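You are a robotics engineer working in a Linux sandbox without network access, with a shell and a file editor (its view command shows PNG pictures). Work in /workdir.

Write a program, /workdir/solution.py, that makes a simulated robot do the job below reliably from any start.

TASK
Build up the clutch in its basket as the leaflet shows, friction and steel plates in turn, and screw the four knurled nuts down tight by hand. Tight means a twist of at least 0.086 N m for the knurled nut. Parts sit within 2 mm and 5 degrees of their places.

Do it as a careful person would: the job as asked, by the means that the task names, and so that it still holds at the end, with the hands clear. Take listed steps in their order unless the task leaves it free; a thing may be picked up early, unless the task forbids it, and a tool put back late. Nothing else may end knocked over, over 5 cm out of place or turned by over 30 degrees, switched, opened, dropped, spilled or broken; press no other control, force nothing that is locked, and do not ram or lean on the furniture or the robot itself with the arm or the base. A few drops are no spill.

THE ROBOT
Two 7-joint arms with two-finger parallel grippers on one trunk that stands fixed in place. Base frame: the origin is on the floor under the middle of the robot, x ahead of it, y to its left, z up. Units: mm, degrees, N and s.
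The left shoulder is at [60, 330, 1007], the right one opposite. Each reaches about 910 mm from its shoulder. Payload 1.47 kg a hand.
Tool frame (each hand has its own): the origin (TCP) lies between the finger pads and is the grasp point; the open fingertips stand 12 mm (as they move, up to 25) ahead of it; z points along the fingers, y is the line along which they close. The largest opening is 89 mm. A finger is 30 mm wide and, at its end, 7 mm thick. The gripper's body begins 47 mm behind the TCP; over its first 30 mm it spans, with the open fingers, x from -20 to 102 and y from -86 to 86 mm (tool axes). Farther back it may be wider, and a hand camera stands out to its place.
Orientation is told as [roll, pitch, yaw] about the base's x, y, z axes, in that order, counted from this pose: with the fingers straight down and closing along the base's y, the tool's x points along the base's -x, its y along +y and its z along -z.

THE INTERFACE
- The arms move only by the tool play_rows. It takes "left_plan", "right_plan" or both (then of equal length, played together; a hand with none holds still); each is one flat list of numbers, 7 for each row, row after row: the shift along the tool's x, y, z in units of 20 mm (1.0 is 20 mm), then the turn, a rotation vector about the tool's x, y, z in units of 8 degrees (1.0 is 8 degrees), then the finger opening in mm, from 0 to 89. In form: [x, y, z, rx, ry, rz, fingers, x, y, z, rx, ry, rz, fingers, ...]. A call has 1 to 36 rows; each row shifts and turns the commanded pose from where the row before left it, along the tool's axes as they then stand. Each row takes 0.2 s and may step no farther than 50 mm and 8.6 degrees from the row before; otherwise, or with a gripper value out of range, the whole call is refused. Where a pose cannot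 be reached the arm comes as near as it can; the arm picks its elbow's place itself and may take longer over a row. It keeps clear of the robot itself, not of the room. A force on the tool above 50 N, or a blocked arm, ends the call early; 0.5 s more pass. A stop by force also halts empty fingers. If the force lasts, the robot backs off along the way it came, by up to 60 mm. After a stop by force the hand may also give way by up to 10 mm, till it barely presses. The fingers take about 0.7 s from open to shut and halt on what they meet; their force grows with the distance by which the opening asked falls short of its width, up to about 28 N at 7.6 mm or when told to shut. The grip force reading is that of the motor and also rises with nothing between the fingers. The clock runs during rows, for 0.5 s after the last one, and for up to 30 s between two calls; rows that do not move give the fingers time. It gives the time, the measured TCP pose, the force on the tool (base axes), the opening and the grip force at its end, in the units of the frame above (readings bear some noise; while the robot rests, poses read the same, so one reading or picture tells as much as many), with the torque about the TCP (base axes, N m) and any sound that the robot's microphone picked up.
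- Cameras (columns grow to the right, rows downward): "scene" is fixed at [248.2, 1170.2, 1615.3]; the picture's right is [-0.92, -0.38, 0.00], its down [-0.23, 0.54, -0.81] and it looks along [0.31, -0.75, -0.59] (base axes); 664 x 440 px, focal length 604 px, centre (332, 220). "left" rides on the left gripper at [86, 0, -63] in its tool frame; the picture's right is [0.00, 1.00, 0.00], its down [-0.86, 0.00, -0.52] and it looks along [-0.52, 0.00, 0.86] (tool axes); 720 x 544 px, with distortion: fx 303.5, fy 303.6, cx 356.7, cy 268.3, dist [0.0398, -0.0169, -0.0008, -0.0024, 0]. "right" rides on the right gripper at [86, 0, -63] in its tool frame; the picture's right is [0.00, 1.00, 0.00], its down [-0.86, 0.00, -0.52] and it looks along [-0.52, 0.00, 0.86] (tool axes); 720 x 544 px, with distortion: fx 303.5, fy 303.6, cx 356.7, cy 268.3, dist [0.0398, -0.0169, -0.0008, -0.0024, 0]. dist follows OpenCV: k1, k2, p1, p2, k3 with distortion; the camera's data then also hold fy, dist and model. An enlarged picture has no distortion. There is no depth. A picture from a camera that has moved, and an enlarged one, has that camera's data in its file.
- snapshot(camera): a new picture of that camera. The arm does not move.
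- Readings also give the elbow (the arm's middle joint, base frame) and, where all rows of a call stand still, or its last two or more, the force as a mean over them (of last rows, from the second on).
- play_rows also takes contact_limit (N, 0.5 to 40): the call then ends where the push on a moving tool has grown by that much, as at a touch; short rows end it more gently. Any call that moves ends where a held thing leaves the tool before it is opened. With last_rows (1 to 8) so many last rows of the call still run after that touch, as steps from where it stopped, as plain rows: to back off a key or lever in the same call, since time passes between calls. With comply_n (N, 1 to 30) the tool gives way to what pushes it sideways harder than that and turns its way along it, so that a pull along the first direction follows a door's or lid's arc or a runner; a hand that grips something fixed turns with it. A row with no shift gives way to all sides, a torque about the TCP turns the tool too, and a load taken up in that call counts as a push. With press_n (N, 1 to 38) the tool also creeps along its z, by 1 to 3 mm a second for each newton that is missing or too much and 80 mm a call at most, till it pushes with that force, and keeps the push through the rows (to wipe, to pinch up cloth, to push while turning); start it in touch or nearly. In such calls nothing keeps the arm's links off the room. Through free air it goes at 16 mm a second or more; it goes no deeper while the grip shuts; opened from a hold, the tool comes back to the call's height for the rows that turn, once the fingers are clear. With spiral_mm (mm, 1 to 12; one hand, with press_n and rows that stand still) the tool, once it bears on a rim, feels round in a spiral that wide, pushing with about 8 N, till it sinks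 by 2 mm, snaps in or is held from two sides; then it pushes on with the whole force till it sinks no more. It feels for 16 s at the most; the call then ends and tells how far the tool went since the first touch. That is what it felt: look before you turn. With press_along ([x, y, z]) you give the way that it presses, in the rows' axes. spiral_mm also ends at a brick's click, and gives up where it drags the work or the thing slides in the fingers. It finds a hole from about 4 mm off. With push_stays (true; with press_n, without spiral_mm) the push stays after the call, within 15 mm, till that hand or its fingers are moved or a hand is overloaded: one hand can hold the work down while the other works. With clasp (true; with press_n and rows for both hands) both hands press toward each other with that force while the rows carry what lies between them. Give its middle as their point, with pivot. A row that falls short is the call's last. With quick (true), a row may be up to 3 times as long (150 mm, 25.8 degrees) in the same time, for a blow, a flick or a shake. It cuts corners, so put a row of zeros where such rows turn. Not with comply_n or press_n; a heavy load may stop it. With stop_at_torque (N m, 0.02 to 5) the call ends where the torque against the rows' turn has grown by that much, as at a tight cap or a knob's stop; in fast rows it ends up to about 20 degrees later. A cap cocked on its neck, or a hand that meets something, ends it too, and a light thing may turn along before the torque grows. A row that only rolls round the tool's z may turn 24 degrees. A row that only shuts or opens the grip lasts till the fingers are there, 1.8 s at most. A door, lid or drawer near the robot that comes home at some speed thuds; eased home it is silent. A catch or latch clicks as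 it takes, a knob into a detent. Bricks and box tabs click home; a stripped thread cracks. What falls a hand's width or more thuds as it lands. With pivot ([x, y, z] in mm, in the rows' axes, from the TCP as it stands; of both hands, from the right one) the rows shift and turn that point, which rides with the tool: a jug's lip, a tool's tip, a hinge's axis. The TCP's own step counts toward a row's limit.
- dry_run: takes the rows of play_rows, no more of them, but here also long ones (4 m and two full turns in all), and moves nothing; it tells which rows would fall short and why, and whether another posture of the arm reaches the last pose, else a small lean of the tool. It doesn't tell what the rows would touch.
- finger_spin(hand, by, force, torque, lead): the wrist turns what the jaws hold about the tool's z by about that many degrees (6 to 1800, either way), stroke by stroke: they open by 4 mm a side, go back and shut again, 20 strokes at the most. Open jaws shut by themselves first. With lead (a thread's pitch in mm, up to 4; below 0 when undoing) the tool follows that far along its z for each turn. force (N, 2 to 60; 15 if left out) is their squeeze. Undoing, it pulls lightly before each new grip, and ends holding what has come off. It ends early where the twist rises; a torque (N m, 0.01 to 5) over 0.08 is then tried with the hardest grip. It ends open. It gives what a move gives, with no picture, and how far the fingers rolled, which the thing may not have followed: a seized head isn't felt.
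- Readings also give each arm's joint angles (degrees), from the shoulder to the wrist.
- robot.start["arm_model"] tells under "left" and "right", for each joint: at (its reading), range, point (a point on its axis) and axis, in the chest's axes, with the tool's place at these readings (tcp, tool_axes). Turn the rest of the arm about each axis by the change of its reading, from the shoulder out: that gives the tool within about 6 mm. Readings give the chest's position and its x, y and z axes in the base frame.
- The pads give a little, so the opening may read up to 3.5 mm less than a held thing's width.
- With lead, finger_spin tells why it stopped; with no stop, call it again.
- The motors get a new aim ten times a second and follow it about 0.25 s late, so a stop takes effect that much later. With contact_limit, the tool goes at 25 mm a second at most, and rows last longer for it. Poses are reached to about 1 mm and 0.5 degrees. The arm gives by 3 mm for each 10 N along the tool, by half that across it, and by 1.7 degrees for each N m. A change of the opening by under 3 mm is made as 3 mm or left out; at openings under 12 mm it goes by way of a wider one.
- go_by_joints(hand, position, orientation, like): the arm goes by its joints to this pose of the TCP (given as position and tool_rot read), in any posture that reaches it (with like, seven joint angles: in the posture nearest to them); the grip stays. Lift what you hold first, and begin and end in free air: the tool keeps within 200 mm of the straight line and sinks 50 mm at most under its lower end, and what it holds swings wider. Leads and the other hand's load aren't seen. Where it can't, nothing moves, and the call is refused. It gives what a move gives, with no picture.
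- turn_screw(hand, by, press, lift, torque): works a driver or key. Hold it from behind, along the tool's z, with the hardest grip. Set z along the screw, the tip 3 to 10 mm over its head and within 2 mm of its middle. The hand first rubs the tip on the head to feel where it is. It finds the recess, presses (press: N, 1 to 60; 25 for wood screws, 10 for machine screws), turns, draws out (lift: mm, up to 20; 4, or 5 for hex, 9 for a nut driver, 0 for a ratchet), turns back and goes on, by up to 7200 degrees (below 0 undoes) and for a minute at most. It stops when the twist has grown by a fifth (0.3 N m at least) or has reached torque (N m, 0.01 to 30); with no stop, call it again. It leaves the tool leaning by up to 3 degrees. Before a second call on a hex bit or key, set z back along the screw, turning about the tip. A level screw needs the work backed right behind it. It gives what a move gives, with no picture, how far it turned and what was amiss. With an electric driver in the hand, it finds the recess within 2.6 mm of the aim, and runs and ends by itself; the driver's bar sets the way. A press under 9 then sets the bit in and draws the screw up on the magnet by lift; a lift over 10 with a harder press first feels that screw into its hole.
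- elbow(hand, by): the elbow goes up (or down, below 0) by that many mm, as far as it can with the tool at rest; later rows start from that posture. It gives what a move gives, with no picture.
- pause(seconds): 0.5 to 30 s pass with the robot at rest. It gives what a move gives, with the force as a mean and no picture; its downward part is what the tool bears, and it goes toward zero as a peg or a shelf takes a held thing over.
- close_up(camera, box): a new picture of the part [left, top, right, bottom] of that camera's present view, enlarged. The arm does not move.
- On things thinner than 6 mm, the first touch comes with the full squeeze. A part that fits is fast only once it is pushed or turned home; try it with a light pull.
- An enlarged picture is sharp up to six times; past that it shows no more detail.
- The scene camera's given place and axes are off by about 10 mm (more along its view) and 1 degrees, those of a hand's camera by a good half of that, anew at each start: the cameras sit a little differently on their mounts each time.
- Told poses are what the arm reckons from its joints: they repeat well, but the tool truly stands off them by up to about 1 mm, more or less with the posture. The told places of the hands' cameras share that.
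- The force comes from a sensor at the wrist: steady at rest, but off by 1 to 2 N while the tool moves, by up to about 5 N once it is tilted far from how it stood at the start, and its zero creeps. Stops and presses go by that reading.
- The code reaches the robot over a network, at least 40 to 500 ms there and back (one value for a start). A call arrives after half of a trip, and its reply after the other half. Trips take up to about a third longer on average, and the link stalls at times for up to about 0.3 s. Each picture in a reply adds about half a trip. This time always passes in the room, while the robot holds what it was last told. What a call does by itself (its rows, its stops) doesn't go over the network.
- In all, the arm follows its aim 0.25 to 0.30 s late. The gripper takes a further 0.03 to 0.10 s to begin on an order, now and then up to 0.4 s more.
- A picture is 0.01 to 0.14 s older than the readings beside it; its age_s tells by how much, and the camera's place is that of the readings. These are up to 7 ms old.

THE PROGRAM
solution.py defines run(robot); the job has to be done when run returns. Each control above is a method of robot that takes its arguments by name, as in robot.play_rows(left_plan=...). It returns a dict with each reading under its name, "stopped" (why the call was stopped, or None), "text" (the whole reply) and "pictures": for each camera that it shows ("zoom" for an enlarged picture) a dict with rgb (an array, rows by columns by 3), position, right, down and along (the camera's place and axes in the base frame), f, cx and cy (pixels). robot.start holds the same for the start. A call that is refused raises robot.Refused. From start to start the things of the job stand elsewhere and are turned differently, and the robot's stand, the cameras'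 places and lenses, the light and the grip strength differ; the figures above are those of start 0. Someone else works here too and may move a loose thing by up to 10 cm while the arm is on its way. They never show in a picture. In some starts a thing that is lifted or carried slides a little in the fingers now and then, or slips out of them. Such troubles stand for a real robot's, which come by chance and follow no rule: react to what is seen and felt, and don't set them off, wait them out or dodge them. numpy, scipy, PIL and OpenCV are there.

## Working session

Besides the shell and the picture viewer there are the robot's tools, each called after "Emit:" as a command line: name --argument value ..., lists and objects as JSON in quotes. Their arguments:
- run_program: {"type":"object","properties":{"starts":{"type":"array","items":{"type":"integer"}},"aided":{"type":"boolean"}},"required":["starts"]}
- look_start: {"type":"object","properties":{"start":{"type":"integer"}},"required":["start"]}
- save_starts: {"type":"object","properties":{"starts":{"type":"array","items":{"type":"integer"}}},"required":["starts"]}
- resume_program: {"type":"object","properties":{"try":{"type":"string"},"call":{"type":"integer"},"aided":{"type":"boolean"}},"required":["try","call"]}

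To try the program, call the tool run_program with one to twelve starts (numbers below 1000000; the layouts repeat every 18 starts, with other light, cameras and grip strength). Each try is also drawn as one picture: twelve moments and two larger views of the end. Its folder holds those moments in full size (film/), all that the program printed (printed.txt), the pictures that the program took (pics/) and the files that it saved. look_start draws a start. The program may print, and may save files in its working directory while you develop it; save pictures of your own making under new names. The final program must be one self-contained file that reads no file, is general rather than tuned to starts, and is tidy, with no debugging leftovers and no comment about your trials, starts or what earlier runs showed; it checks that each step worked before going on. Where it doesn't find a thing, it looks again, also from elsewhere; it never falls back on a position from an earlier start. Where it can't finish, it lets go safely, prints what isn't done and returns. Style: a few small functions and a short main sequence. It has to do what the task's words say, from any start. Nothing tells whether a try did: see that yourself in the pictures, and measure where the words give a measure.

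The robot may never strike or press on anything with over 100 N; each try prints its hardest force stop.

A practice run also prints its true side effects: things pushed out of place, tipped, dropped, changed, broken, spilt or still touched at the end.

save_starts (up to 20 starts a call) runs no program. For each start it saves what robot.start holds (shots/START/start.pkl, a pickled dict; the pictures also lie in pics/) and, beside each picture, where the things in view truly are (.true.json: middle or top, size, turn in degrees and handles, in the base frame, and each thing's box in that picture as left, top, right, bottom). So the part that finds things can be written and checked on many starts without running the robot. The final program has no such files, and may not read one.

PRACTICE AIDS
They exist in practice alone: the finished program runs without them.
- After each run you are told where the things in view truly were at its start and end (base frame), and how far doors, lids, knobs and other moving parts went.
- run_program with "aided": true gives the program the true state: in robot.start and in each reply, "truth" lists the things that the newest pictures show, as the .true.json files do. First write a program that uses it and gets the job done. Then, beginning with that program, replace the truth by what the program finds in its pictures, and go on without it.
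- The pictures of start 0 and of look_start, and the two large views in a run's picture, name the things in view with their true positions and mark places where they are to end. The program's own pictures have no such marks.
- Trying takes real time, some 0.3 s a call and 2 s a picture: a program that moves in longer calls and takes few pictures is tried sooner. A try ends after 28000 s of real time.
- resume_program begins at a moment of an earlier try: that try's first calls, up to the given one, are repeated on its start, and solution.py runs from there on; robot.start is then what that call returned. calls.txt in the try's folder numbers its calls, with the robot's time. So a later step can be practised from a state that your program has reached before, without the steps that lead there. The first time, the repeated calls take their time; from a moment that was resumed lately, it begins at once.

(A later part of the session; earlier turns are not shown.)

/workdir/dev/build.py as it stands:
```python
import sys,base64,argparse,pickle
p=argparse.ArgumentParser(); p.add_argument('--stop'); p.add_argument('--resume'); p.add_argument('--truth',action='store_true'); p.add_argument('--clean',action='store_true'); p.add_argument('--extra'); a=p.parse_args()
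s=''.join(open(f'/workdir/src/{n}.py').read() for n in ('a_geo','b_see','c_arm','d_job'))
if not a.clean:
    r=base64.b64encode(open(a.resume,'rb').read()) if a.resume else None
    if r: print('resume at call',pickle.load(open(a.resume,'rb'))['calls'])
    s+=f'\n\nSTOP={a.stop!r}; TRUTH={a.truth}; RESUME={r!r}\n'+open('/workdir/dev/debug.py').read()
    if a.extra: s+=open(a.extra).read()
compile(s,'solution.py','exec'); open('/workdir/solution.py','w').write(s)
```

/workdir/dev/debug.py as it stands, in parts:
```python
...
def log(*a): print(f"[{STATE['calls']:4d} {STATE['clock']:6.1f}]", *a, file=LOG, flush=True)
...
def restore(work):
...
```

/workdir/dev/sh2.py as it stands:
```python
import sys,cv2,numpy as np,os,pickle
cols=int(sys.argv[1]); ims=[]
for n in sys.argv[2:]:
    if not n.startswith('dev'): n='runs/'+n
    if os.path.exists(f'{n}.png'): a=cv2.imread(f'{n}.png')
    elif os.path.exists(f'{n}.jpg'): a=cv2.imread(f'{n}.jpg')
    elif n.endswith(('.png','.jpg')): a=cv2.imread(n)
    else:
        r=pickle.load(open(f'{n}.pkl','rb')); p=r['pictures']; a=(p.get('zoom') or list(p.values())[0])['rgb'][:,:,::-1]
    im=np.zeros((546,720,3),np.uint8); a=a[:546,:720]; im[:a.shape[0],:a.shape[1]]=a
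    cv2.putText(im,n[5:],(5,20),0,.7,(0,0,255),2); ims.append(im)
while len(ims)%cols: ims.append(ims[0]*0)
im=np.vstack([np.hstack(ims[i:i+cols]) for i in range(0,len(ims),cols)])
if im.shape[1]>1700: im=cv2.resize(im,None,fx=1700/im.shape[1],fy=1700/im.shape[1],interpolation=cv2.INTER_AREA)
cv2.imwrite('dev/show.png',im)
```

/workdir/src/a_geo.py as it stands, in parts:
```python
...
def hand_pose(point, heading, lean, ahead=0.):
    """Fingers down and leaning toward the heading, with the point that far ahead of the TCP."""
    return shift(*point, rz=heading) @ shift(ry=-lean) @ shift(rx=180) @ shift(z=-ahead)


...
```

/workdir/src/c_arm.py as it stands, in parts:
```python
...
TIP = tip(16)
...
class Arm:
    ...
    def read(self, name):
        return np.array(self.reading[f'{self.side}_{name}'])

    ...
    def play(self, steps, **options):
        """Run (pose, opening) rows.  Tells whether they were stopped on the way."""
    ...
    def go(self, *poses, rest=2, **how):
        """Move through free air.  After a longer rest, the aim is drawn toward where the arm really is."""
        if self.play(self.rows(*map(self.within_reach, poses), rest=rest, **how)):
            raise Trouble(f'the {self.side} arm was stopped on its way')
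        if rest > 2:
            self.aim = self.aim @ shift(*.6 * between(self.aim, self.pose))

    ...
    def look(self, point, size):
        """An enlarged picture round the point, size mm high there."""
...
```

```bash
cd /workdir; for s in 7 11; do echo "=== $s"; sed -n '/== nut 1/,$p' runs/027_start$s/log.txt | grep -v "l jaws" | cut -c1-170; done; cat runs/027_start7/printed.txt | tail -20 | cut -c1-300
```

```text
=== 7
[ 439  595.9] == nut 1 real 897
[ 439  595.9]    stroke_for 18 [ 28.26 -56.74]
[ 441  597.5]   spot v97 stud [array([802.25, 141.77, 834.13,  -0.  ,   0.  ])] off [-0.29  0.54  0.  ] [0.94, 0.2]
[ 443  600.2]   spot v98 nut [array([546.76, 118.79, 758.26,   0.  ,   0.  ])] off [-0.84 -1.36 -0.  ] [0.55]
[ 444  602.7]    l settle [1.0] -> None [540.2 114.9 834.1  28.3  17.9] err [ 0.03 -0.12  0.04] F [ 0.   0.1 -0.8] w 23.5 0.1
[ 445  605.5]    l lower [43.0] -> 0.3 [540.4 114.5 791.3  28.3  18. ] err [ 0.26 -0.46  0.25] F [-0.3 -0.1 -0.5] w 23.5 0.1
[ 452  613.1]   in_hand v99 nut [802.94 141.85 852.84  -0.     0.68] moved(tool) [ 0.16  0.12 -0.76  0.68  0.  ] [0.64, 0.35, 0.65] w 15.6 truth [803.0, 142.0, 859.0] yaw
[ 455  617.5]    l settle [0.5] -> None [795.6 138.4 867.6  28.3  18.6] err [-0.11  0.02  0.32] F [ 0.   0.2 -0.7] w 15.6 28.2
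[ 457  617.5]   in_hand v100 nut [801.99 141.78 838.44  -0.     0.55] moved(tool) [-0.22  0.    0.44  0.56  0.  ] [0.72, 0.32, 0.72] w 15.6 truth [802.0, 142.0, 845.0] ya
[ 458  619.0]    STOP stopped in row 4 (left hand): the force on the tool changed by as much as was asked; the commanded pose now lies on the row's line, as far along as 
[ 458  619.0]    l lower [9.0, 3.0] -> 3.6 [795.9 138.6 861.9  28.3  18.7] err [0.17 0.21 0.04] F [ 0.5  0.2 -0.5] w 15.6 28.2
[ 459  619.0]    nut contact truth [802.0, 142.0, 839.0] yaw 178.0 tilt 0 [802.59 142.06 838.75]
[ 460  622.1]    turn_nut [802.59 142.06 838.51] F [ 0.2 -2.6 -0.4] M [-0.03  0.03 -0.02] w 15.6 err [ 0.14 -0.32  0.  ]
[ 462  623.3]    tug [ 0.1 -0.2 -1.2] truth [803.0, 143.0, 839.0] yaw 93.0 tilt 0
[ 464  631.0]    turn_nut [802.25 141.77 838.27] F [ 0.1 -0.2 -0.6] M [-0.06 -0.05 -0.01] w 16.0 err [ 0.06  0.59 -0.1 ]
[ 465  637.7]    turn_nut [802.25 141.77 838.04] F [-0.4  0.1 -0.8] M [-0.01 -0.01 -0.02] w 16.0 err [-0.05  0.71  0.4 ]
[ 466  644.5]    turn_nut [802.25 141.77 837.8 ] F [-0.5 -0.2 -0.4] M [ 0.05  0.05 -0.02] w 16.0 err [ 0.23  0.74 -0.4 ]
[ 467  651.3]    turn_nut [802.25 141.77 837.57] F [ 0.2 -2.3 -0.6] M [-0.05 -0.02 -0.01] w 15.6 err [-0.07 -0.27  0.  ]
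[ 468  658.1]    turn_nut [802.25 141.77 837.33] F [ 0.7 -2.6 -0.5] M [ 0.01 -0.03 -0.01] w 16.0 err [-0.15 -0.3  -0.8 ]
[ 469  664.9]    turn_nut [802.25 141.77 837.09] F [ 0.4 -2.   1.6] M [-0.04  0.02 -0.03] w 16.0 err [0.03 0.14 0.2 ]
[ 470  671.7]    turn_nut [802.25 141.77 836.86] F [ 0.2 -0.1 -0.8] M [ 0.02  0.04 -0.02] w 16.0 err [0.13 0.43 0.11]
[ 471  678.4]    turn_nut [802.25 141.77 836.62] F [-0.3  0.4 -0.6] M [-0.08  0.01 -0.02] w 15.6 err [ 0.02  0.56 -0.7 ]
[ 472  685.4]    turn_nut [802.25 141.77 836.38] F [-0.9 -0.1 -0.8] M [-0.02 -0.03 -0.01] w 16.0 err [-0.19  0.44  0.31]
[ 473  692.2]    turn_nut [802.25 141.77 836.15] F [ 0.  -1.2 -0.6] M [-0.04 -0.05 -0.01] w 16.0 err [ 0.11  0.44 -0.49]
[ 474  699.0]    turn_nut [802.25 141.77 835.91] F [-1.3  0.  -0.7] M [-0.01  0.04 -0.01] w 16.0 err [-0.    0.66 -0.69]
[ 475  706.5]    turn_nut [802.25 141.77 835.68] F [-2.6  0.3 -0.7] M [0.05 0.   0.  ] w 16.0 err [ 0.2   0.25 -0.99]
[ 476  714.1]    turn_nut [802.25 141.77 835.44] F [-0.3  0.2  0.9] M [-0.06  0.01  0.01] w 15.6 err [ 0.44 -0.19  0.71]
[ 477  720.9]    turn_nut [802.25 141.77 835.2 ] F [-0.7 -0.3 -0.6] M [ 0.05 -0.02 -0.01] w 16.0 err [-0.46  0.31 -0.49]
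[ 478  728.4]    turn_nut [802.25 141.77 834.97] F [-0.6  0.3 -0.9] M [ 0.05 -0.07  0.  ] w 16.0 err [-0.28  0.25 -0.79]
[ 479  730.6]    twist_held 0.014
[ 480  737.1]    turn_nut [802.25 141.77 834.73] F [ 0.1 -0.7 -1. ] M [0.02 0.   0.  ] w 16.0 err [-0.16  0.21 -0.09]
[ 481  738.5]    twist_held -0.009
[ 482  745.1]    turn_nut [802.25 141.77 834.5 ] F [-0.4 -1.7 -0.5] M [ 0.1   0.01 -0.01] w 15.6 err [-0.08  0.46 -0.49]
[ 483  746.5]    twist_held -0.013
[ 484  753.9]    turn_nut [802.25 141.77 834.26] F [ 1.8  0.8 -1.4] M [0.08 0.15 0.01] w 16.0 err [ 0.02  0.05 -0.69]
[ 485  756.0]    twist_held -0.015
[ 486  762.6]    turn_nut [802.25 141.77 834.02] F [ 0.8 -2.3 -0.5] M [0.02 0.07 0.  ] w 16.0 err [-0.06 -0.09  0.01]
[ 487  764.0]    twist_held 0.004
[ 488  770.6]    turn_nut [802.25 141.77 833.79] F [ 0.2 -1.3 -0.5] M [0.03 0.04 0.06] w 16.0 err [-0.18  0.15 -0.49]
[ 489  771.9]    twist_held 0.043
[ 490  778.5]    turn_nut [802.25 141.77 833.55] F [ 0.  -0.8 -0.6] M [0.06 0.01 0.06] w 16.0 err [-0.39  0.05 -0.59]
[ 491  779.9]    twist_held 0.04
[ 492  786.5]    turn_nut [802.25 141.77 833.32] F [ 0.  -0.9 -0.4] M [-0.02  0.08 -0.04] w 16.0 err [ 0.1  -0.23 -0.59]
[ 493  787.9]    twist_held -0.037
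[ 494  794.5]    turn_nut [802.25 141.77 833.08] F [ 0.5 -0.7 -0.8] M [-0.09  0.07 -0.04] w 15.6 err [-0.19 -0.12 -0.59]
[ 495  795.8]    twist_held -0.039
[ 496  802.4]    turn_nut [802.25 141.77 832.84] F [ 0.2 -0.8 -0.8] M [0.   0.03 0.  ] w 16.0 err [-0.3  -0.12 -0.38]
[ 497  803.8]    twist_held 0.012
[ 498  810.4]    turn_nut [802.25 141.77 832.61] F [ 0.4 -2.4 -0.2] M [ 0.02  0.03 -0.01] w 16.0 err [-0.25 -0.28 -0.19]
[ 499  811.8]    twist_held 0.02
[ 500  818.5]    turn_nut [802.25 141.77 832.37] F [-1.6 -0.5 -0.8] M [-0.11  0.11 -0.02] w 16.0 err [-0.25 -0.3  -0.08]
[ 501  819.9]    twist_held -0.009
[ 501  819.9] !! TROUBLE a nut does not come tight
[ 502  823.7] end real 1576
=== 11
[ 425  685.6] == nut 1 real 1011
[ 425  685.6]    stroke_for 18 [ 28.22 -56.78]
[ 427  688.0]   spot v94 stud [array([801.86, 141.04, 833.25,  -0.  ,   0.  ])] off [-0.4   0.04  0.  ] [0.85]
[ 429  691.0]   spot v95 nut [array([590.04, 114.69, 757.58,  -0.  ,   0.  ])] off [-0.8  -0.65  0.  ] [0.85]
[ 430  694.1]    l settle [1.0] -> None [583.2 111.  834.3  28.1  17.9] err [-0.07 -0.06  0.39] F [-0.6  0.8  0.3] w 23.4 0.0
[ 431  697.1]    l lower [43.0] -> 0.2 [583.8 110.5 791.1  28.1  17.9] err [ 0.58 -0.53  0.2 ] F [-0.6  1.   0.3] w 23.4 0.1
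[ 438  705.8]   in_hand v96 nut [802.32 140.43 851.59  -0.     0.35] moved(tool) [-0.03  0.72  0.61  0.35  0.  ] [0.4, 0.31, 0.77] w 16.1 truth [803.0, 141.0, 860.0] yaw 
[ 439  708.3]    l settle [0.5] -> None [794.8 137.5 866.8  28.1  18.4] err [-0.13  0.05 -0.05] F [-0.6  0.9 -0.4] w 16.1 24.3
[ 441  708.3]   in_hand v97 nut [801.73 141.14 837.43  -0.03   0.51] moved(tool) [ 0.15  0.   -0.23  0.27  0.  ] [0.7, 0.59, 0.69] w 16.1 truth [803.0, 141.0, 845.0] yaw 
[ 442  710.6]    STOP stopped in row 4 (left hand): the force on the tool changed by as much as was asked; the commanded pose now lies on the row's line, as far along as 
[ 442  710.6]    l lower [9.0, 3.0] -> 2.9 [795.1 137.6 860.8  28.1  18.4] err [ 0.15  0.14 -0.2 ] F [0.3 0.9 0.4] w 16.1 23.8
[ 443  710.6]    nut contact truth [803.0, 142.0, 839.0] yaw 179.0 tilt 0 [801.72 141.07 837.85]
[ 444  714.2]    turn_nut [801.72 141.07 837.62] F [-2.4  3.6  0.4] M [-0.06 -0.09  0.02] w 16.1 err [ 0.3   0.98 -0.11]
[ 446  715.7]    tug [ 0.8 -0.2 -1. ] truth [803.0, 142.0, 839.0] yaw 94.0 tilt 0
[ 448  724.4]    turn_nut [801.86 141.04 837.38] F [-2.   3.3  0. ] M [-0.07 -0.04  0.  ] w 16.1 err [ 0.12  0.63 -0.31]
[ 449  731.5]    turn_nut [801.86 141.04 837.14] F [ 0.5  1.5 -0.1] M [-0.12 -0.12 -0.02] w 16.1 err [ 0.02  0.84 -0.41]
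[ 450  738.5]    turn_nut [801.86 141.04 836.91] F [-2.9  3.1  0.2] M [-0.1  -0.07 -0.01] w 16.1 err [ 0.11  0.71 -0.11]
[ 451  745.5]    turn_nut [801.86 141.04 836.67] F [-0.1  1.3  0. ] M [-0.12 -0.1  -0.02] w 15.7 err [-0.06  0.59 -0.04]
[ 452  752.3]    turn_nut [801.86 141.04 836.44] F [ 0.   1.5 -0.3] M [-0.11 -0.07 -0.02] w 16.1 err [ 0.01  0.24 -0.61]
[ 453  759.3]    turn_nut [801.86 141.04 836.2 ] F [0.5 1.7 2.5] M [-0.17 -0.04 -0.03] w 16.1 err [0.11 0.23 0.5 ]
[ 454  766.3]    turn_nut [801.86 141.04 835.96] F [-0.5  1.6 -0.1] M [-0.13 -0.1  -0.03] w 16.1 err [ 0.02  0.35 -0.41]
[ 455  773.3]    turn_nut [801.86 141.04 835.73] F [-0.2  1.9  1.5] M [-0.17 -0.09 -0.01] w 15.7 err [ 0.02 -0.06  0.2 ]
[ 456  780.3]    turn_nut [801.86 141.04 835.49] F [-0.2  1.4 -0.5] M [-0.14 -0.13 -0.01] w 16.1 err [ 0.06 -0.12  0.1 ]
[ 457  787.3]    turn_nut [801.86 141.04 835.25] F [ 0.3  1.4 -0.2] M [-0.16 -0.08 -0.03] w 16.1 err [ 0.06 -0.1  -0.4 ]
[ 458  794.3]    turn_nut [801.86 141.04 835.02] F [-0.8  1.4 -0.1] M [-0.15 -0.09 -0.01] w 16.1 err [-0.07  0.25 -0.73]
[ 459  801.7]    turn_nut [801.86 141.04 834.78] F [-1.3  1.4 -0.2] M [-0.09 -0.14 -0.01] w 16.1 err [-0.15  0.44 -0.43]
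[ 460  808.7]    turn_nut [801.86 141.04 834.55] F [ 0.   1.8 -0.5] M [-0.13 -0.11 -0.01] w 15.7 err [ 0.06 -0.06 -0.13]
[ 461  815.7]    turn_nut [801.86 141.04 834.31] F [-1.8  1.4 -0.6] M [-0.12 -0.15 -0.02] w 16.1 err [ 0.08  0.52 -0.63]
[ 462  822.7]    turn_nut [801.86 141.04 834.07] F [-0.2  1.4 -0.4] M [-0.12 -0.08 -0.01] w 16.1 err [-0.02  0.23 -0.43]
[ 463  824.3]    twist_held -0.015
[ 464  831.1]    turn_nut [801.86 141.04 833.84] F [-0.4  0.9 -0.3] M [-0.08 -0.08 -0.01] w 16.1 err [ 0.05  0.1  -0.23]
[ 465  832.8]    twist_held -0.014
[ 466  839.6]    turn_nut [801.86 141.04 833.6 ] F [-0.1  1.3 -0.4] M [-0.14 -0.13 -0.01] w 15.7 err [-0.06  0.33 -0.63]
[ 467  841.2]    twist_held -0.006
[ 468  848.0]    turn_nut [801.86 141.04 833.37] F [-0.7  1.1 -0.2] M [-0.06 -0.11  0.  ] w 16.1 err [-0.05  0.4  -0.13]
[ 469  849.6]    twist_held 0.01
[ 470  857.1]    turn_nut [801.86 141.04 833.13] F [-2.6  2.  -0.6] M [-0.12 -0.1   0.03] w 16.1 err [ 0.12  0.53 -0.93]
[ 471  859.5]    twist_held 0.028
[ 472  866.3]    turn_nut [801.86 141.04 832.89] F [-0.2  1.5 -0.6] M [-0.19 -0.08  0.02] w 16.1 err [ 0.04  0.44 -0.23]
[ 473  867.9]    twist_held 0.004
[ 474  874.7]    turn_nut [801.86 141.04 832.66] F [-0.3  1.  -0.3] M [-0.14 -0.08  0.01] w 16.1 err [ 0.11  0.35 -0.53]
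[ 475  876.3]    twist_held 0.007
[ 476  883.2]    turn_nut [801.86 141.04 832.42] F [-0.4  0.8 -0.1] M [-0.2  -0.08  0.02] w 16.1 err [ 0.1   0.13 -0.03]
[ 477  884.8]    twist_held 0.029
[ 478  891.6]    turn_nut [801.86 141.04 832.19] F [-0.9  0.7 -0.3] M [-0.17 -0.13  0.09] w 16.1 err [ 0.17  0.03 -0.13]
[ 479  893.2]    twist_held 0.08
[ 480  900.1]    turn_nut [801.86 141.04 831.95] F [-0.9  0.6 -0.2] M [-0.17 -0.12  0.04] w 15.7 err [ 0.02  0.27 -0.26]
[ 481  901.7]    twist_held 0.022
[ 482  908.5]    turn_nut [801.86 141.04 831.71] F [-0.7  0.4 -0.4] M [-0.18 -0.08  0.05] w 15.7 err [ 0.24  0.04 -0.26]
[ 483  910.1]    twist_held 0.053
[ 484  916.9]    turn_nut [801.86 141.04 831.48] F [ 2.  -0.2 -0.1] M [-0.19 -0.13  0.03] w 15.7 err [ 0.27 -0.14 -0.26]
[ 485  918.5]    twist_held 0.028
[ 485  918.5] !! TROUBLE a nut does not come tight
[ 486  922.6] end real 1689
Trying again: the fingers met something above the steel plate.
Not done: nut 1 and all after it, because a nut does not come tight.
```

View /workdir/runs/027_start5/film.png

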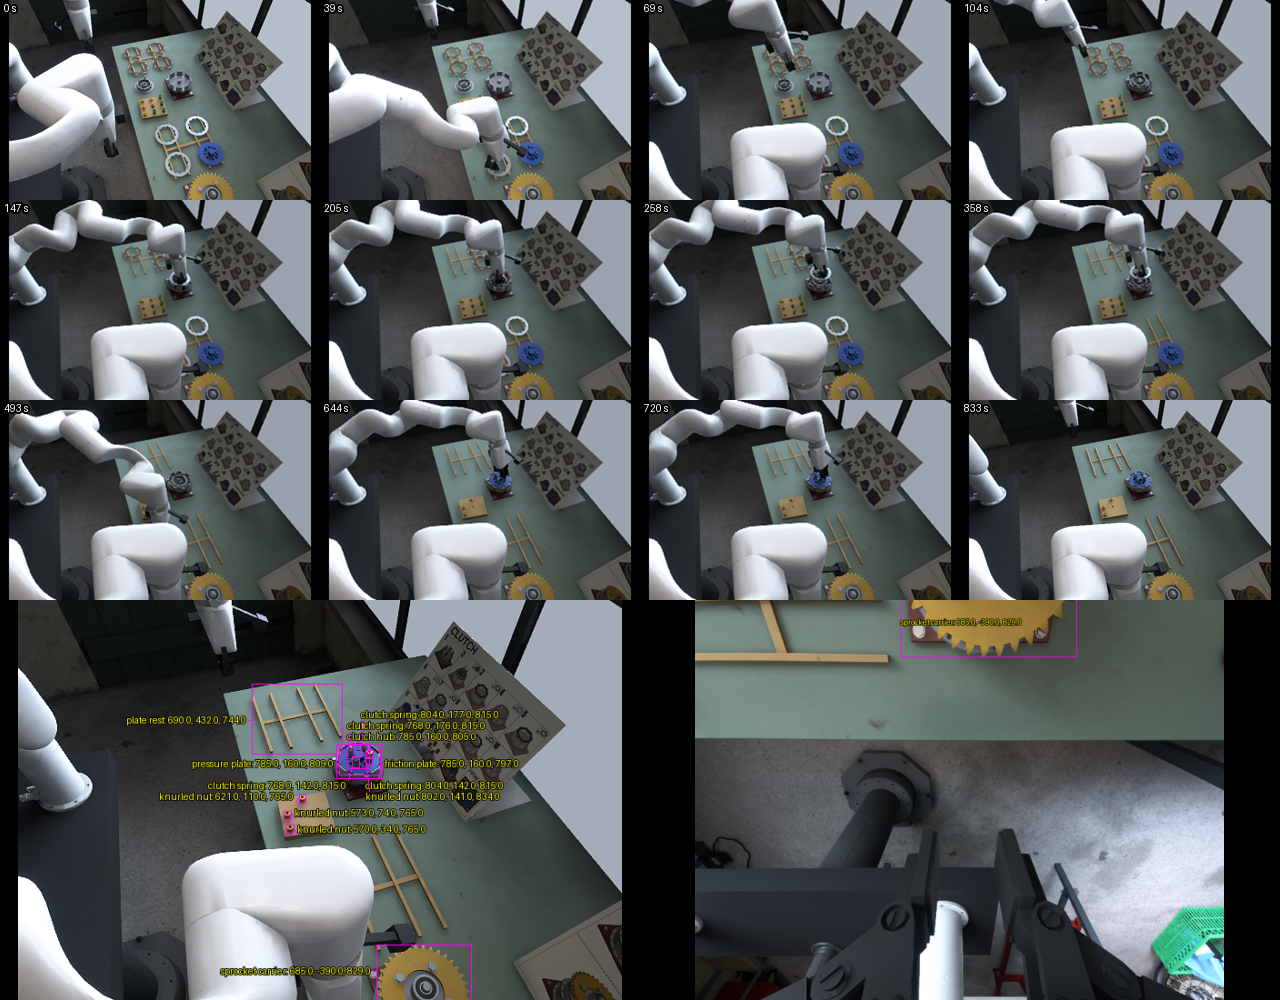

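```bash
cd /workdir; cat > dev/x3.py <<'EOF'
def steps(work):
    restore(work)
    def test(work):
        arm = work.left; R = STATE['robot']
        def nut(): return [(t['centre'], t['yaw']) for t in R.snapshot(camera='left')['truth'] if t['name'] == 'knurled nut' and t['centre'][2] > 800]
        def mz(): return round(float((arm.read('moment') + np.cross(arm.read('position') - point, arm.read('force')) / 1000)[2]), 3)
        headings = 28.48 - 8.5 * np.arange(11); lean = 18
        point = np.array([802.84, 143.61, 831.35])
        arm.opening = 22
        arm.go(hand_pose(point, headings[-1], lean, TIP), rest=3)
        r = R.pause(seconds=1); log(r['text']); log(nut())
        for i in range(4):
            arm.reading = R.pause(seconds=.5); log('rest', arm.read('moment'), arm.read('force'))
        for k in range(7):
            turn = [hand_pose(point, h, lean, TIP) for h in headings]
            arm.play([(p, 22) for p in turn[-2::-1]] + [(turn[0], 22)] * 2); a = mz()
            arm.play([(turn[0], 0)] * 3); out = [a, mz()]
            for j in (2, 4, 6, 8, 10):
                arm.play([(p, 0) for p in turn[j - 1:j + 1]]); out.append(mz())
            arm.reading = R.pause(seconds=1); out.append(mz())
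            arm.play([(turn[-1], 22)] * 3); out.append(mz())
            log(k, out, nut())
            if k < 3: point[2] -= .23
        arm.look(point, 60)
    yield 'test', test, ()
EOF
python3 dev/build.py --resume runs/027_start5/state_nut_1.pkl --extra dev/x3.py; sed -n '474,482p' runs/027_start5/calls.txt | cut -c1-200
```

```text
resume at call 434
474 749.8 s play_rows
475 756.4 s play_rows
476 757.8 s play_rows
477 764.4 s play_rows
478 765.8 s play_rows
479 772.4 s play_rows
480 773.8 s play_rows
481 780.4 s play_rows
482 781.8 s play_rows
```

Emit:
resume_program --try "027_start5" --call 478 --aided true

```text
start 5: the program ran to its end; ended at 867 s after 79 calls; force stops 0; side effects: none; picture: runs/028_start5/film.png
truly, at the start (base frame, mm): clutch hub middle [615.0, 223.0, 769.0], turned -70.0 degrees; friction plate middle [618.0, 362.0, 751.0], turned -68.0 degrees; steel plate middle [635.0, -87.0, 750.0], turned -83.0 degrees; friction plate middle [618.0, 502.0, 751.0], turned -68.0 degrees; steel plate middle [635.0, -227.0, 750.0], turned -69.0 degrees; friction plate middle [762.0, 362.0, 751.0], turned -68.0 degrees; steel plate middle [779.0, -87.0, 750.0], turned -55.0 degrees; friction plate middle [762.0, 502.0, 751.0], turned -68.0 degrees; pressure plate middle [779.0, -227.0, 760.0], turned -80.0 degrees; clutch lifter middle [617.0, 70.0, 755.0], turned -95.0 degrees; clutch spring middle [614.0, 30.0, 770.0], turned -95.0 degrees; clutch spring middle [665.0, 106.0, 770.0], turned -95.0 degrees; clutch spring middle [661.0, 66.0, 770.0], turned -95.0 degrees; clutch spring middle [658.0, 26.0, 770.0], turned -95.0 degrees; knurled nut middle [577.0, 114.0, 765.0], turned 175.0 degrees; knurled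 nut middle [574.0, 74.0, 765.0], turned 175.0 degrees
truly, at the end (base frame, mm): clutch hub middle [785.0, 160.0, 805.0], turned -92.0 degrees; friction plate middle [785.0, 160.0, 782.0], turned -90.0 degrees; friction plate middle [785.0, 160.0, 787.0], turned -91.0 degrees; friction plate middle [785.0, 160.0, 792.0], turned -90.0 degrees; friction plate middle [785.0, 160.0, 797.0], turned -46.0 degrees; pressure plate middle [786.0, 160.0, 809.0], turned -91.0 degrees; clutch spring middle [804.0, 142.0, 815.0], turned -93.0 degrees; clutch spring middle [768.0, 177.0, 815.0], turned -91.0 degrees; clutch spring middle [804.0, 177.0, 815.0], turned -91.0 degrees; clutch spring middle [768.0, 143.0, 815.0], turned -91.0 degrees; knurled nut middle [802.0, 142.0, 834.0], turned 128.0 degrees; knurled nut middle [573.0, 74.0, 765.0], turned 175.0 degrees; knurled nut middle [570.0, 34.0, 765.0], turned 175.0 degrees; knurled nut middle [621.0, 110.0, 765.0], turned 175.0 degrees; sprocket carrier middle [685.0, -390.0, 829.0], turned -90.0 degrees; plate rest middle [690.0, 432.0, 744.0], turned -90.0 degrees
```

```bash
cd /workdir; cut -c1-200 runs/028_start5/log.txt; python3 dev/sh2.py 1 028_start5/v001
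```

```text
[ 436  768.8] clock: 768.8
left_position: [798.5, 149.1, 854.8]
left_tool_rot: [0.3, 18.0, 123.5]
left_force: [-0.4, 0.6, 0.0]
left_mean force: [-0.45, 0.61, -0.06]
left_moment: [-0.06, -0.07, 0.0]
left_gripper_width: 22.0
left_grip_force: 0.1
left_joint angles: [-4.3, 66.1, 36.8, 44.7, -22.4, 62.6, -39.3]
left_elbow: [346.2, 319.9, 1087.0]
right_position: [520.2, -369.9, 1000.4]
right_tool_rot: [0.0, -0.1, -179.9]
right_force: [-0.1, 1.3, 0.7]
right_mean force: [-0.09, 1.33, 0.6]
right_moment: [-0.2, 0.01, 0.02]
right_gripper_width: 30.7
right_grip_force: 0.1
right_joint angles: [44.4, -3.9, -48.2, 114.3, -3.1, 68.4, -2.6]
right_elbow: [98.0, -347.0, 1301.9]
chest position: [-0.0, -0.0, 1007.0]
chest axes: [[1.0, 0.0, 0.0], [0.0, 1.0, 0.0], [0.0, 0.0, 1.0]]
[ 437  768.8] [([802.0, 141.0, 835.0], 0.0)]
[ 438  770.0] rest [-0.07 -0.09  0.01] [-0.5  0.6 -0.1]
[ 439  771.0] rest [-0.05 -0.07  0.01] [-0.4  0.6 -0.1]
[ 440  772.1] rest [-0.06 -0.07  0.01] [-0.4  0.6 -0.1]
[ 441  773.1] rest [-0.06 -0.07  0.01] [-0.4  0.6 -0.1]
[ 451  785.7] 0 [-0.024, -0.047, 0.011, 0.031, 0.007, 0.032, 0.057, 0.04, 0.011] [([802.0, 142.0, 834.0], -84.0)]
[ 461  799.2] 1 [-0.046, -0.024, 0.016, 0.021, 0.072, 0.089, 0.112, 0.06, 0.011] [([803.0, 142.0, 834.0], -157.0)]
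[ 471  811.7] 2 [-0.046, -0.028, 0.045, 0.067, 0.104, 0.109, 0.128, 0.065, 0.012] [([802.0, 142.0, 834.0], 166.0)]
[ 481  824.2] 3 [-0.046, -0.036, 0.079, 0.082, 0.105, 0.061, 0.099, 0.058, 0.012] [([803.0, 142.0, 834.0], 152.0)]
[ 491  837.1] 4 [-0.045, 0.006, 0.038, 0.069, 0.107, 0.063, 0.067, 0.058, 0.011] [([803.0, 142.0, 834.0], 145.0)]
[ 501  850.7] 5 [-0.023, -0.014, 0.106, 0.045, 0.065, 0.121, 0.077, 0.068, 0.011] [([803.0, 142.0, 834.0], 136.0)]
[ 511  863.3] 6 [-0.046, -0.029, 0.064, 0.024, 0.034, 0.088, 0.037, 0.022, 0.001] [([802.0, 142.0, 834.0], 128.0)]
[ 513  866.6] end real 1658
```

View /workdir/dev/show.png

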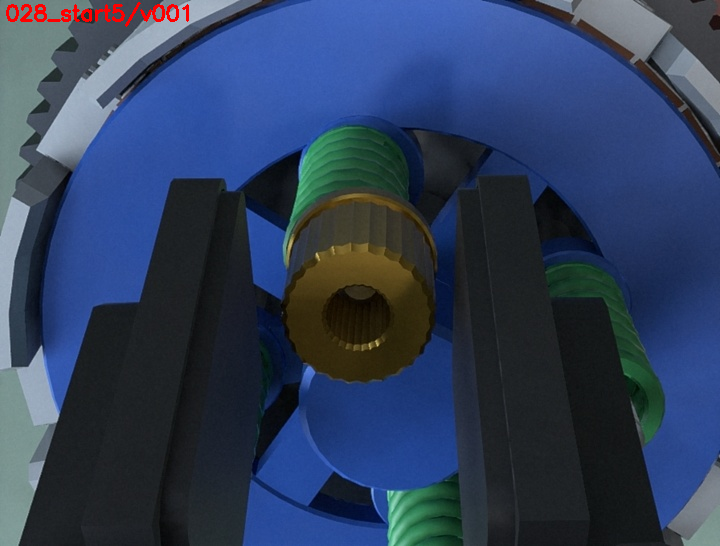

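```bash
cd /workdir; sed -n '/== plate 2/,$p' runs/027_start9/log.txt | cut -c1-250 | head -90
```

```text
[  89  147.5] == plate 2 (steel plate) real 228
[  91  151.0]   spot v29 steel plate [array([636.7 , -58.08, 748.3 ,  -5.07,   0.  ])] off [ 1.03 -1.23  0.34] [1.0]
[  92  153.6]    l settle [1.0] -> None [633.9 -57.9 831.9 -11.9   9.9] err [ 0.   -0.18  0.37] F [ 0.4  0.  -0.4] w 44.3 0.1
[  93  157.4]    l lower [62.4] -> 0.0 [634.2 -58.1 769.2 -11.9   9.9] err [ 0.34 -0.39  0.02] F [ 0.3  0.  -0.5] w 44.3 0.1
[  95  160.9]    l jaws [63.0] -> 62.4 [633.8 -57.5 764.7 -11.8  10. ] err [-0.11  0.02 -0.93] F [ 0.7  0.1 -0.4] w 62.4 0.0
[ 100  167.6]   in_hand v30 steel plate [784.84 158.36 853.11  -0.3    2.19] moved(tool) [ 0.34  0.09 -1.68  2.18 -0.49] [0.7, 0.7, 0.7, 0.69, 0.69, 0.69] w 62.4 truth [785.0, 161.0, 854.0] yaw -90.0 tilt 2
[ 101  169.9]    l settle [0.8] -> None [782.6  158.7  831.7   -6.2    8.02] err [ 0.07 -0.07 -0.14] F [ 0.   0.1 -0.8] w 62.4 0.0
[ 103  169.9]   in_hand v31 steel plate [785.21 158.55 816.78   0.18   0.18] moved(tool) [ 0.11 -0.    0.15  0.04  0.05] [0.69, 0.69, 0.69, 0.69, 0.7, 0.69] w 62.4 truth [785.0, 161.0, 818.0] yaw -90.0 tilt 0
[ 104  172.3]    l lower [9.3] -> -0.3 [782.6  158.9  822.2   -6.2    8.02] err [ 0.07  0.14 -0.35] F [ 0.2 -0.1 -1.1] w 62.4 0.2
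[ 105  173.8]    l jaws [49.0] -> 48.9 [782.8  159.   822.7   -6.2    8.02] err [0.27 0.24 0.15] F [0.6 0.3 0.1] w 48.9 0.1
[ 108  177.4]   spot v32 steel plate [] off  [0.24]
[ 111  184.4]   spot v33 steel plate [array([ 607.44, -193.33,  748.16,    9.38,    0.  ])] off [-0.06  0.72  0.04] [1.0]
[ 112  187.2]    r settle [1.0] -> None [ 606.3 -192.9  829.6  -11.9    4.2] err [ 0.05  0.06 -0.01] F [0.1 0.1 0. ] w 44.3 0.2
[ 113  190.7]    r lower [59.4] -> -0.2 [ 606.  -193.2  770.   -11.9    4.2] err [-0.22 -0.21 -0.16] F [0.1 0.1 0. ] w 44.3 0.1
[ 115  193.2]    r jaws [63.0] -> 64.0 [ 606.2 -192.9  766.8  -11.9    4.2] err [-0.01  0.18 -0.45] F [ 0.1  0.2 -0.5] w 64.0 0.0
[ 120  198.4]   in_hand v34 steel plate [636.87 -57.42 854.02   9.7    1.5 ] moved(tool) [ 0.58 -0.19 -2.43  1.5   0.22] [0.67, 0.68, 0.42, 0.67, 0.68, 0.51] w 64.0 truth [637.0, -59.0, 856.0] yaw -81.0 tilt 2
[ 121  201.2]    r settle [0.8] -> None [635.4  -57.7  783.8  -12.2    5.26] err [ 0.19 -0.13 -0.24] F [ 0.2  0.2 -0.7] w 64.0 0.1
[ 123  201.2]   in_hand v35 steel plate [636.8  -58.37 767.94   9.12   0.3 ] moved(tool) [-0.42 -0.   -0.32  0.22 -0.07] [0.69, 0.69, 0.69, 0.69, 0.69, 0.69] w 64.0 truth [638.0, -60.0, 770.0] yaw -81.0 tilt 0
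[ 124  203.9]    r lower [20.0, 3.0] -> 0.4 [635.   -57.3  764.4  -12.1    5.24] err [-0.16  0.3   0.34] F [ 0.4 -0.2  0.6] w 64.0 0.0
[ 125  205.7]    r jaws [49.0] -> 49.1 [635.6 -56.7 766.9 -12.    5. ] err [0.44 0.9  2.84] F [-0.1  0.6  3.4] w 49.1 1.1
[ 129  214.4]   spot v36 steel plate [array([637.47, -61.56, 748.36,   9.51,   0.  ])] off [ 0.2  -3.56  0.06] [1.0]
[ 131  218.6]    l settle [1.0] -> None [634.6 -60.7 830.3 -11.9  10.2] err [-0.04  0.09 -0.26] F [ 0.2 -0.2 -0.5] w 44.0 0.2
[ 132  222.3]    l lower [62.3] -> 0.9 [634.9 -61.1 769.2 -11.9  10.2] err [ 0.21 -0.33  0.9 ] F [ 0.4 -0.1 -0.2] w 44.0 0.0
[ 134  225.9]    l jaws [63.0] -> 62.4 [633.8 -62.  767.1 -12.4   9.8] err [-0.82 -1.05  1.45] F [ 0.6  0.1 -1.1] w 62.4 0.2
[ 139  231.7]   in_hand v37 steel plate [783.46 156.57 855.17  30.08   0.67] moved(tool) [-0.85  1.29 -3.81  0.89  0.2 ] [0.23, 0.3, 0.17, 0.66, 0.66, 0.66] w 62.4 truth [784.0, 155.0, 857.0] yaw -60.0 tilt 1
[ 142  237.3]    l settle [0.8] -> None [783.2  158.8  832.6    8.     9.45] err [0.08 0.01 0.06] F [-0.1  0.1 -0.1] w 62.9 0.1
[ 143  237.3] !! TROUBLE the steel plate is no longer held as it was taken
[ 144  237.3]   in_hand FAILED 38 [0.18, 0.2, 0.18, 0.33, 0.29, 0.3] w 62.9 truth [785.0, 160.0, 794.0] yaw -59.0 tilt 9
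[ 146  243.2]    l settle [1.0] -> None [634.5 -61.  832.3 -11.8  10.1] err [-0.05 -0.01 -0.06] F [ 0.1  0.  -0.2] w 62.9 0.1
[ 147  246.9]    l lower [63.8] -> 0.3 [634.7 -61.3 768.8 -11.8  10.1] err [ 0.1  -0.33  0.21] F [ 0.3 -0.2 -0.4] w 62.9 0.2
[ 149  249.5]    l jaws [49.0] -> 48.9 [634.9 -61.4 765.9 -12.2   9.7] err [ 0.29 -0.43  0.25] F [ 0.3 -0.2 -0.3] w 48.9 0.0
[ 152  254.5]   spot v39 steel plate [array([777.89, 149.35, 783.12,  -1.68,  22.62])] off [-7.06 -9.41  0.44] [0.5]
[ 154  260.1]    STOP stopped in row 7 (left hand): the force on the tool changed by as much as was asked; the commanded pose now lies on the row's line, as far along as th
[ 154  260.1]    l lower [32.0] -> 9.1 [785.2 158.5 807.7  -0.3   9.1] err [0.5  0.14 0.02] F [0.5 0.  0.2] w 82.9 0.1
[ 156  268.8]    l jaws [83.0] -> 83.2 [785.4 157.8 807.8  -0.1   9.2] err [0. 0. 0.] F [-4.5  0.6  3.7] w 83.2 0.5
[ 159  272.6]   spot v40 steel plate [array([784.05, 158.81, 784.91,   0.2 ,   2.27])] off [-0.86  0.02  2.23] [0.92]
[ 161  278.2]    STOP stopped in row 7 (left hand): the force on the tool changed by as much as was asked; the commanded pose now lies on the row's line, as far along as th
[ 161  278.2]    l lower [31.7] -> 9.3 [785.  158.6 807.9  -0.1   9.2] err [ 0.52 -0.39 -0.18] F [-0.2 -0.3  0.4] w 82.9 0.2
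[ 163  286.9]    l jaws [83.0] -> 83.2 [785.  158.3 807.9  -0.2   9.4] err [0. 0. 0.] F [-3.   0.2  4.8] w 83.2 0.8
[ 166  290.7]   spot v41 steel plate [array([784.27, 159.13, 784.56,   0.2 ,   1.56])] off [-0.64  0.34  1.88] [0.93]
[ 168  296.3]    STOP stopped in row 7 (left hand): the force on the tool changed by as much as was asked; the commanded pose now lies on the row's line, as far along as th
[ 168  296.3]    l lower [31.3] -> 9.1 [785.  158.7 807.7  -0.1   8.8] err [-0.1  -0.12  0.22] F [0.1 0.1 0.3] w 82.9 0.1
[ 170  304.4]    l jaws [83.0] -> 83.2 [785.1 158.7 807.6   0.    8.9] err [0. 0. 0.] F [-6.2  0.6  4.8] w 83.2 2.0
[ 173  308.0]   spot v42 steel plate [array([784.13, 159.21, 784.54,   0.2 ,   2.13])] off [-0.78  0.43  1.86] [0.92]
[ 175  310.1]   spot v43 steel plate [array([784.34, 158.67, 784.65, -14.63,   2.13])] off [ 0.2  -0.55  0.11] [0.6]
[ 176  312.6]    l settle [1.0] -> None [780.7  159.4  836.4   -6.1   11.74] err [-0.05  0.22 -0.58] F [ 0.   1.6 -0.8] w 44.0 1.1
[ 177  313.8]    STOP stopped in row 2 (left hand): the force on the tool changed by as much as was asked; the commanded pose now lies on the row's line, as far along as th
[ 177  313.8]    l lower [33.0] -> 32.1 [780.6  159.2  836.1   -6.1   11.73] err [-0.14  0.03  0.06] F [ 0.1  0.8 -1. ] w 44.0 0.3
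[ 177  313.8] !! TROUBLE the fingers met something above the steel plate
[ 179  316.0]   spot v44 steel plate [array([784.29, 158.72, 784.46,   0.2 ,   1.82])] off [-0.63 -0.07  1.78] [0.92]
[ 181  321.7]    STOP stopped in row 8 (left hand): the force on the tool changed by as much as was asked; the commanded pose now lies on the row's line, as far along as th
[ 181  321.7]    l lower [32.6] -> 9.4 [785.  158.8 808.   -0.1   8.9] err [ 0.03 -0.07  0.06] F [ 0.5 -0.2  0.4] w 82.9 0.1
[ 183  329.8]    l jaws [83.0] -> 83.2 [785.1 158.4 807.8  -0.1   9.3] err [0.  0.1 0. ] F [-4.  -0.2  3.4] w 83.2 0.5
[ 186  333.6]   spot v45 steel plate [array([784.48, 158.45, 784.7 ,   0.2 ,   1.85])] off [-0.44 -0.34  2.02] [0.95]
[ 188  339.5]    STOP stopped in row 7 (left hand): the force on the tool changed by as much as was asked; the commanded pose now lies on the row's line, as far along as th
[ 188  339.5]    l lower [31.7] -> 9.1 [785.2 158.8 807.7  -0.2   9.1] err [ 0.33 -0.02  0.12] F [1.  0.  0.2] w 83.2 0.6
[ 190  348.2]    l jaws [83.0] -> 82.9 [785.1 157.8 807.9  -0.1   9.2] err [0. 0. 0.] F [-1.4 -1.1  4.1] w 82.9 0.3
[ 193  351.7]   spot v46 steel plate [array([784.48, 158.67, 784.41,   0.2 ,   1.89])] off [-0.43 -0.12  1.73] [0.95]
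[ 195  357.2]    STOP stopped in row 7 (left hand): the force on the tool changed by as much as was asked; the commanded pose now lies on the row's line, as far along as th
[ 195  357.2]    l lower [31.3] -> 9.5 [785.1 159.3 808.1  -0.2   8.7] err [0.45 0.12 0.13] F [ 2.2 -0.8 -0.1] w 82.9 0.5
[ 197  365.4]    l jaws [83.0] -> 83.2 [785.  159.1 807.4  -0.    9. ] err [0. 0. 0.] F [-2.9  0.9  4.6] w 83.2 1.2
[ 200  369.4]   spot v47 steel plate [array([784.49, 158.61, 784.43,   0.2 ,   1.75])] off [-0.43 -0.18  1.76] [0.95]
[ 202  371.4]   spot v48 steel plate [array([784.45, 158.46, 784.51, -14.91,   2.13])] off [ 0.16 -0.18 -0.14] [0.61]
[ 205  377.1]    l settle [1.0] -> None [781.4  159.5  837.7   -6.    11.83] err [0.15 0.36 0.02] F [ 1.   2.5 -0.4] w 44.0 1.4
[ 206  378.7]    STOP stopped in row 4 (left hand): the force on the tool changed by as much as was asked; the commanded pose now lies on the row's line, as far along as th
[ 206  378.7]    l lower [33.0] -> 23.9 [781.   159.2  828.6   -5.9   11.93] err [-0.28  0.03 -0.15] F [-0.1  2.7 -1.1] w 44.0 1.2
[ 206  378.7] !! TROUBLE the fingers met something above the steel plate
[ 208  381.1]   spot v49 steel plate [array([784.23, 159.18, 784.37,   0.2 ,   1.75])] off [-0.68  0.39  1.69] [0.92]
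[ 210  386.7]    STOP stopped in row 7 (left hand): the force on the tool changed by as much as was asked; the commanded pose now lies on the row's line, as far along as th
[ 210  386.7]    l lower [32.3] -> 9.5 [785.  158.5 808.1  -0.2   9.1] err [ 0.12  0.01 -0.21] F [0.5 0.2 0.4] w 82.9 0.6
[ 212  395.4]    l jaws [83.0] -> 83.7 [785.1 157.4 807.5  -0.    9.3] err [ 0.  -0.1 -0.2] F [-3.1  0.6  4.3] w 83.7 0.7
[ 215  399.2]   spot v50 steel plate [array([784.24, 158.99, 784.55,   0.21,   1.85])] off [-0.67  0.2   1.87] [0.94]
[ 217  404.8]    STOP stopped in row 7 (left hand): the force on the tool changed by as much as was asked; the commanded pose now lies on the row's line, as far along as th
[ 217  404.8]    l lower [31.3] -> 9.0 [785.1 159.1 807.6  -0.1   9.1] err [0.53 0.05 0.07] F [ 0.2 -0.3  0.8] w 83.7 0.0
[ 219  413.0]    l jaws [83.0] -> 82.9 [785.1 158.  807.8  -0.1   9.1] err [0. 0. 0.] F [-3.  -0.9  5. ] w 82.9 1.1
[ 222  416.5]   spot v51 steel plate [array([784.42, 159.35, 784.53,   0.2 ,   1.93])] off [-0.49  0.56  1.85] [0.95]
[ 224  422.2]    STOP stopped in row 7 (left hand): the force on the tool changed by as much as was asked; the commanded pose now lies on the row's line, as far along as th
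[ 224  422.2]    l lower [31.6] -> 9.2 [785.1 159.  807.8  -0.1   9. ] err [ 0.3  -0.17 -0.23] F [ 0.2 -0.2  0.5] w 82.9 0.1
[ 226  430.3]    l jaws [83.0] -> 83.2 [785.1 158.6 807.6  -0.1   9.3] err [0. 0. 0.] F [-4.5  0.7  5.2] w 83.2 1.8
[ 229  434.1]   spot v52 steel plate [array([784.66, 159.14, 784.3 ,   0.2 ,   1.82])] off [-0.25  0.35  1.62] [0.93]
[ 229  434.1] !! TROUBLE the steel plate could not be seated
[ 230  437.0] end real 591
```

```bash
cd /workdir; python3 dev/sh2.py 3 027_start9/v030 027_start9/d031 027_start9/v032 027_start6/v092 027_start6/v093 027_start6/v094
```

```text
(no output)
```

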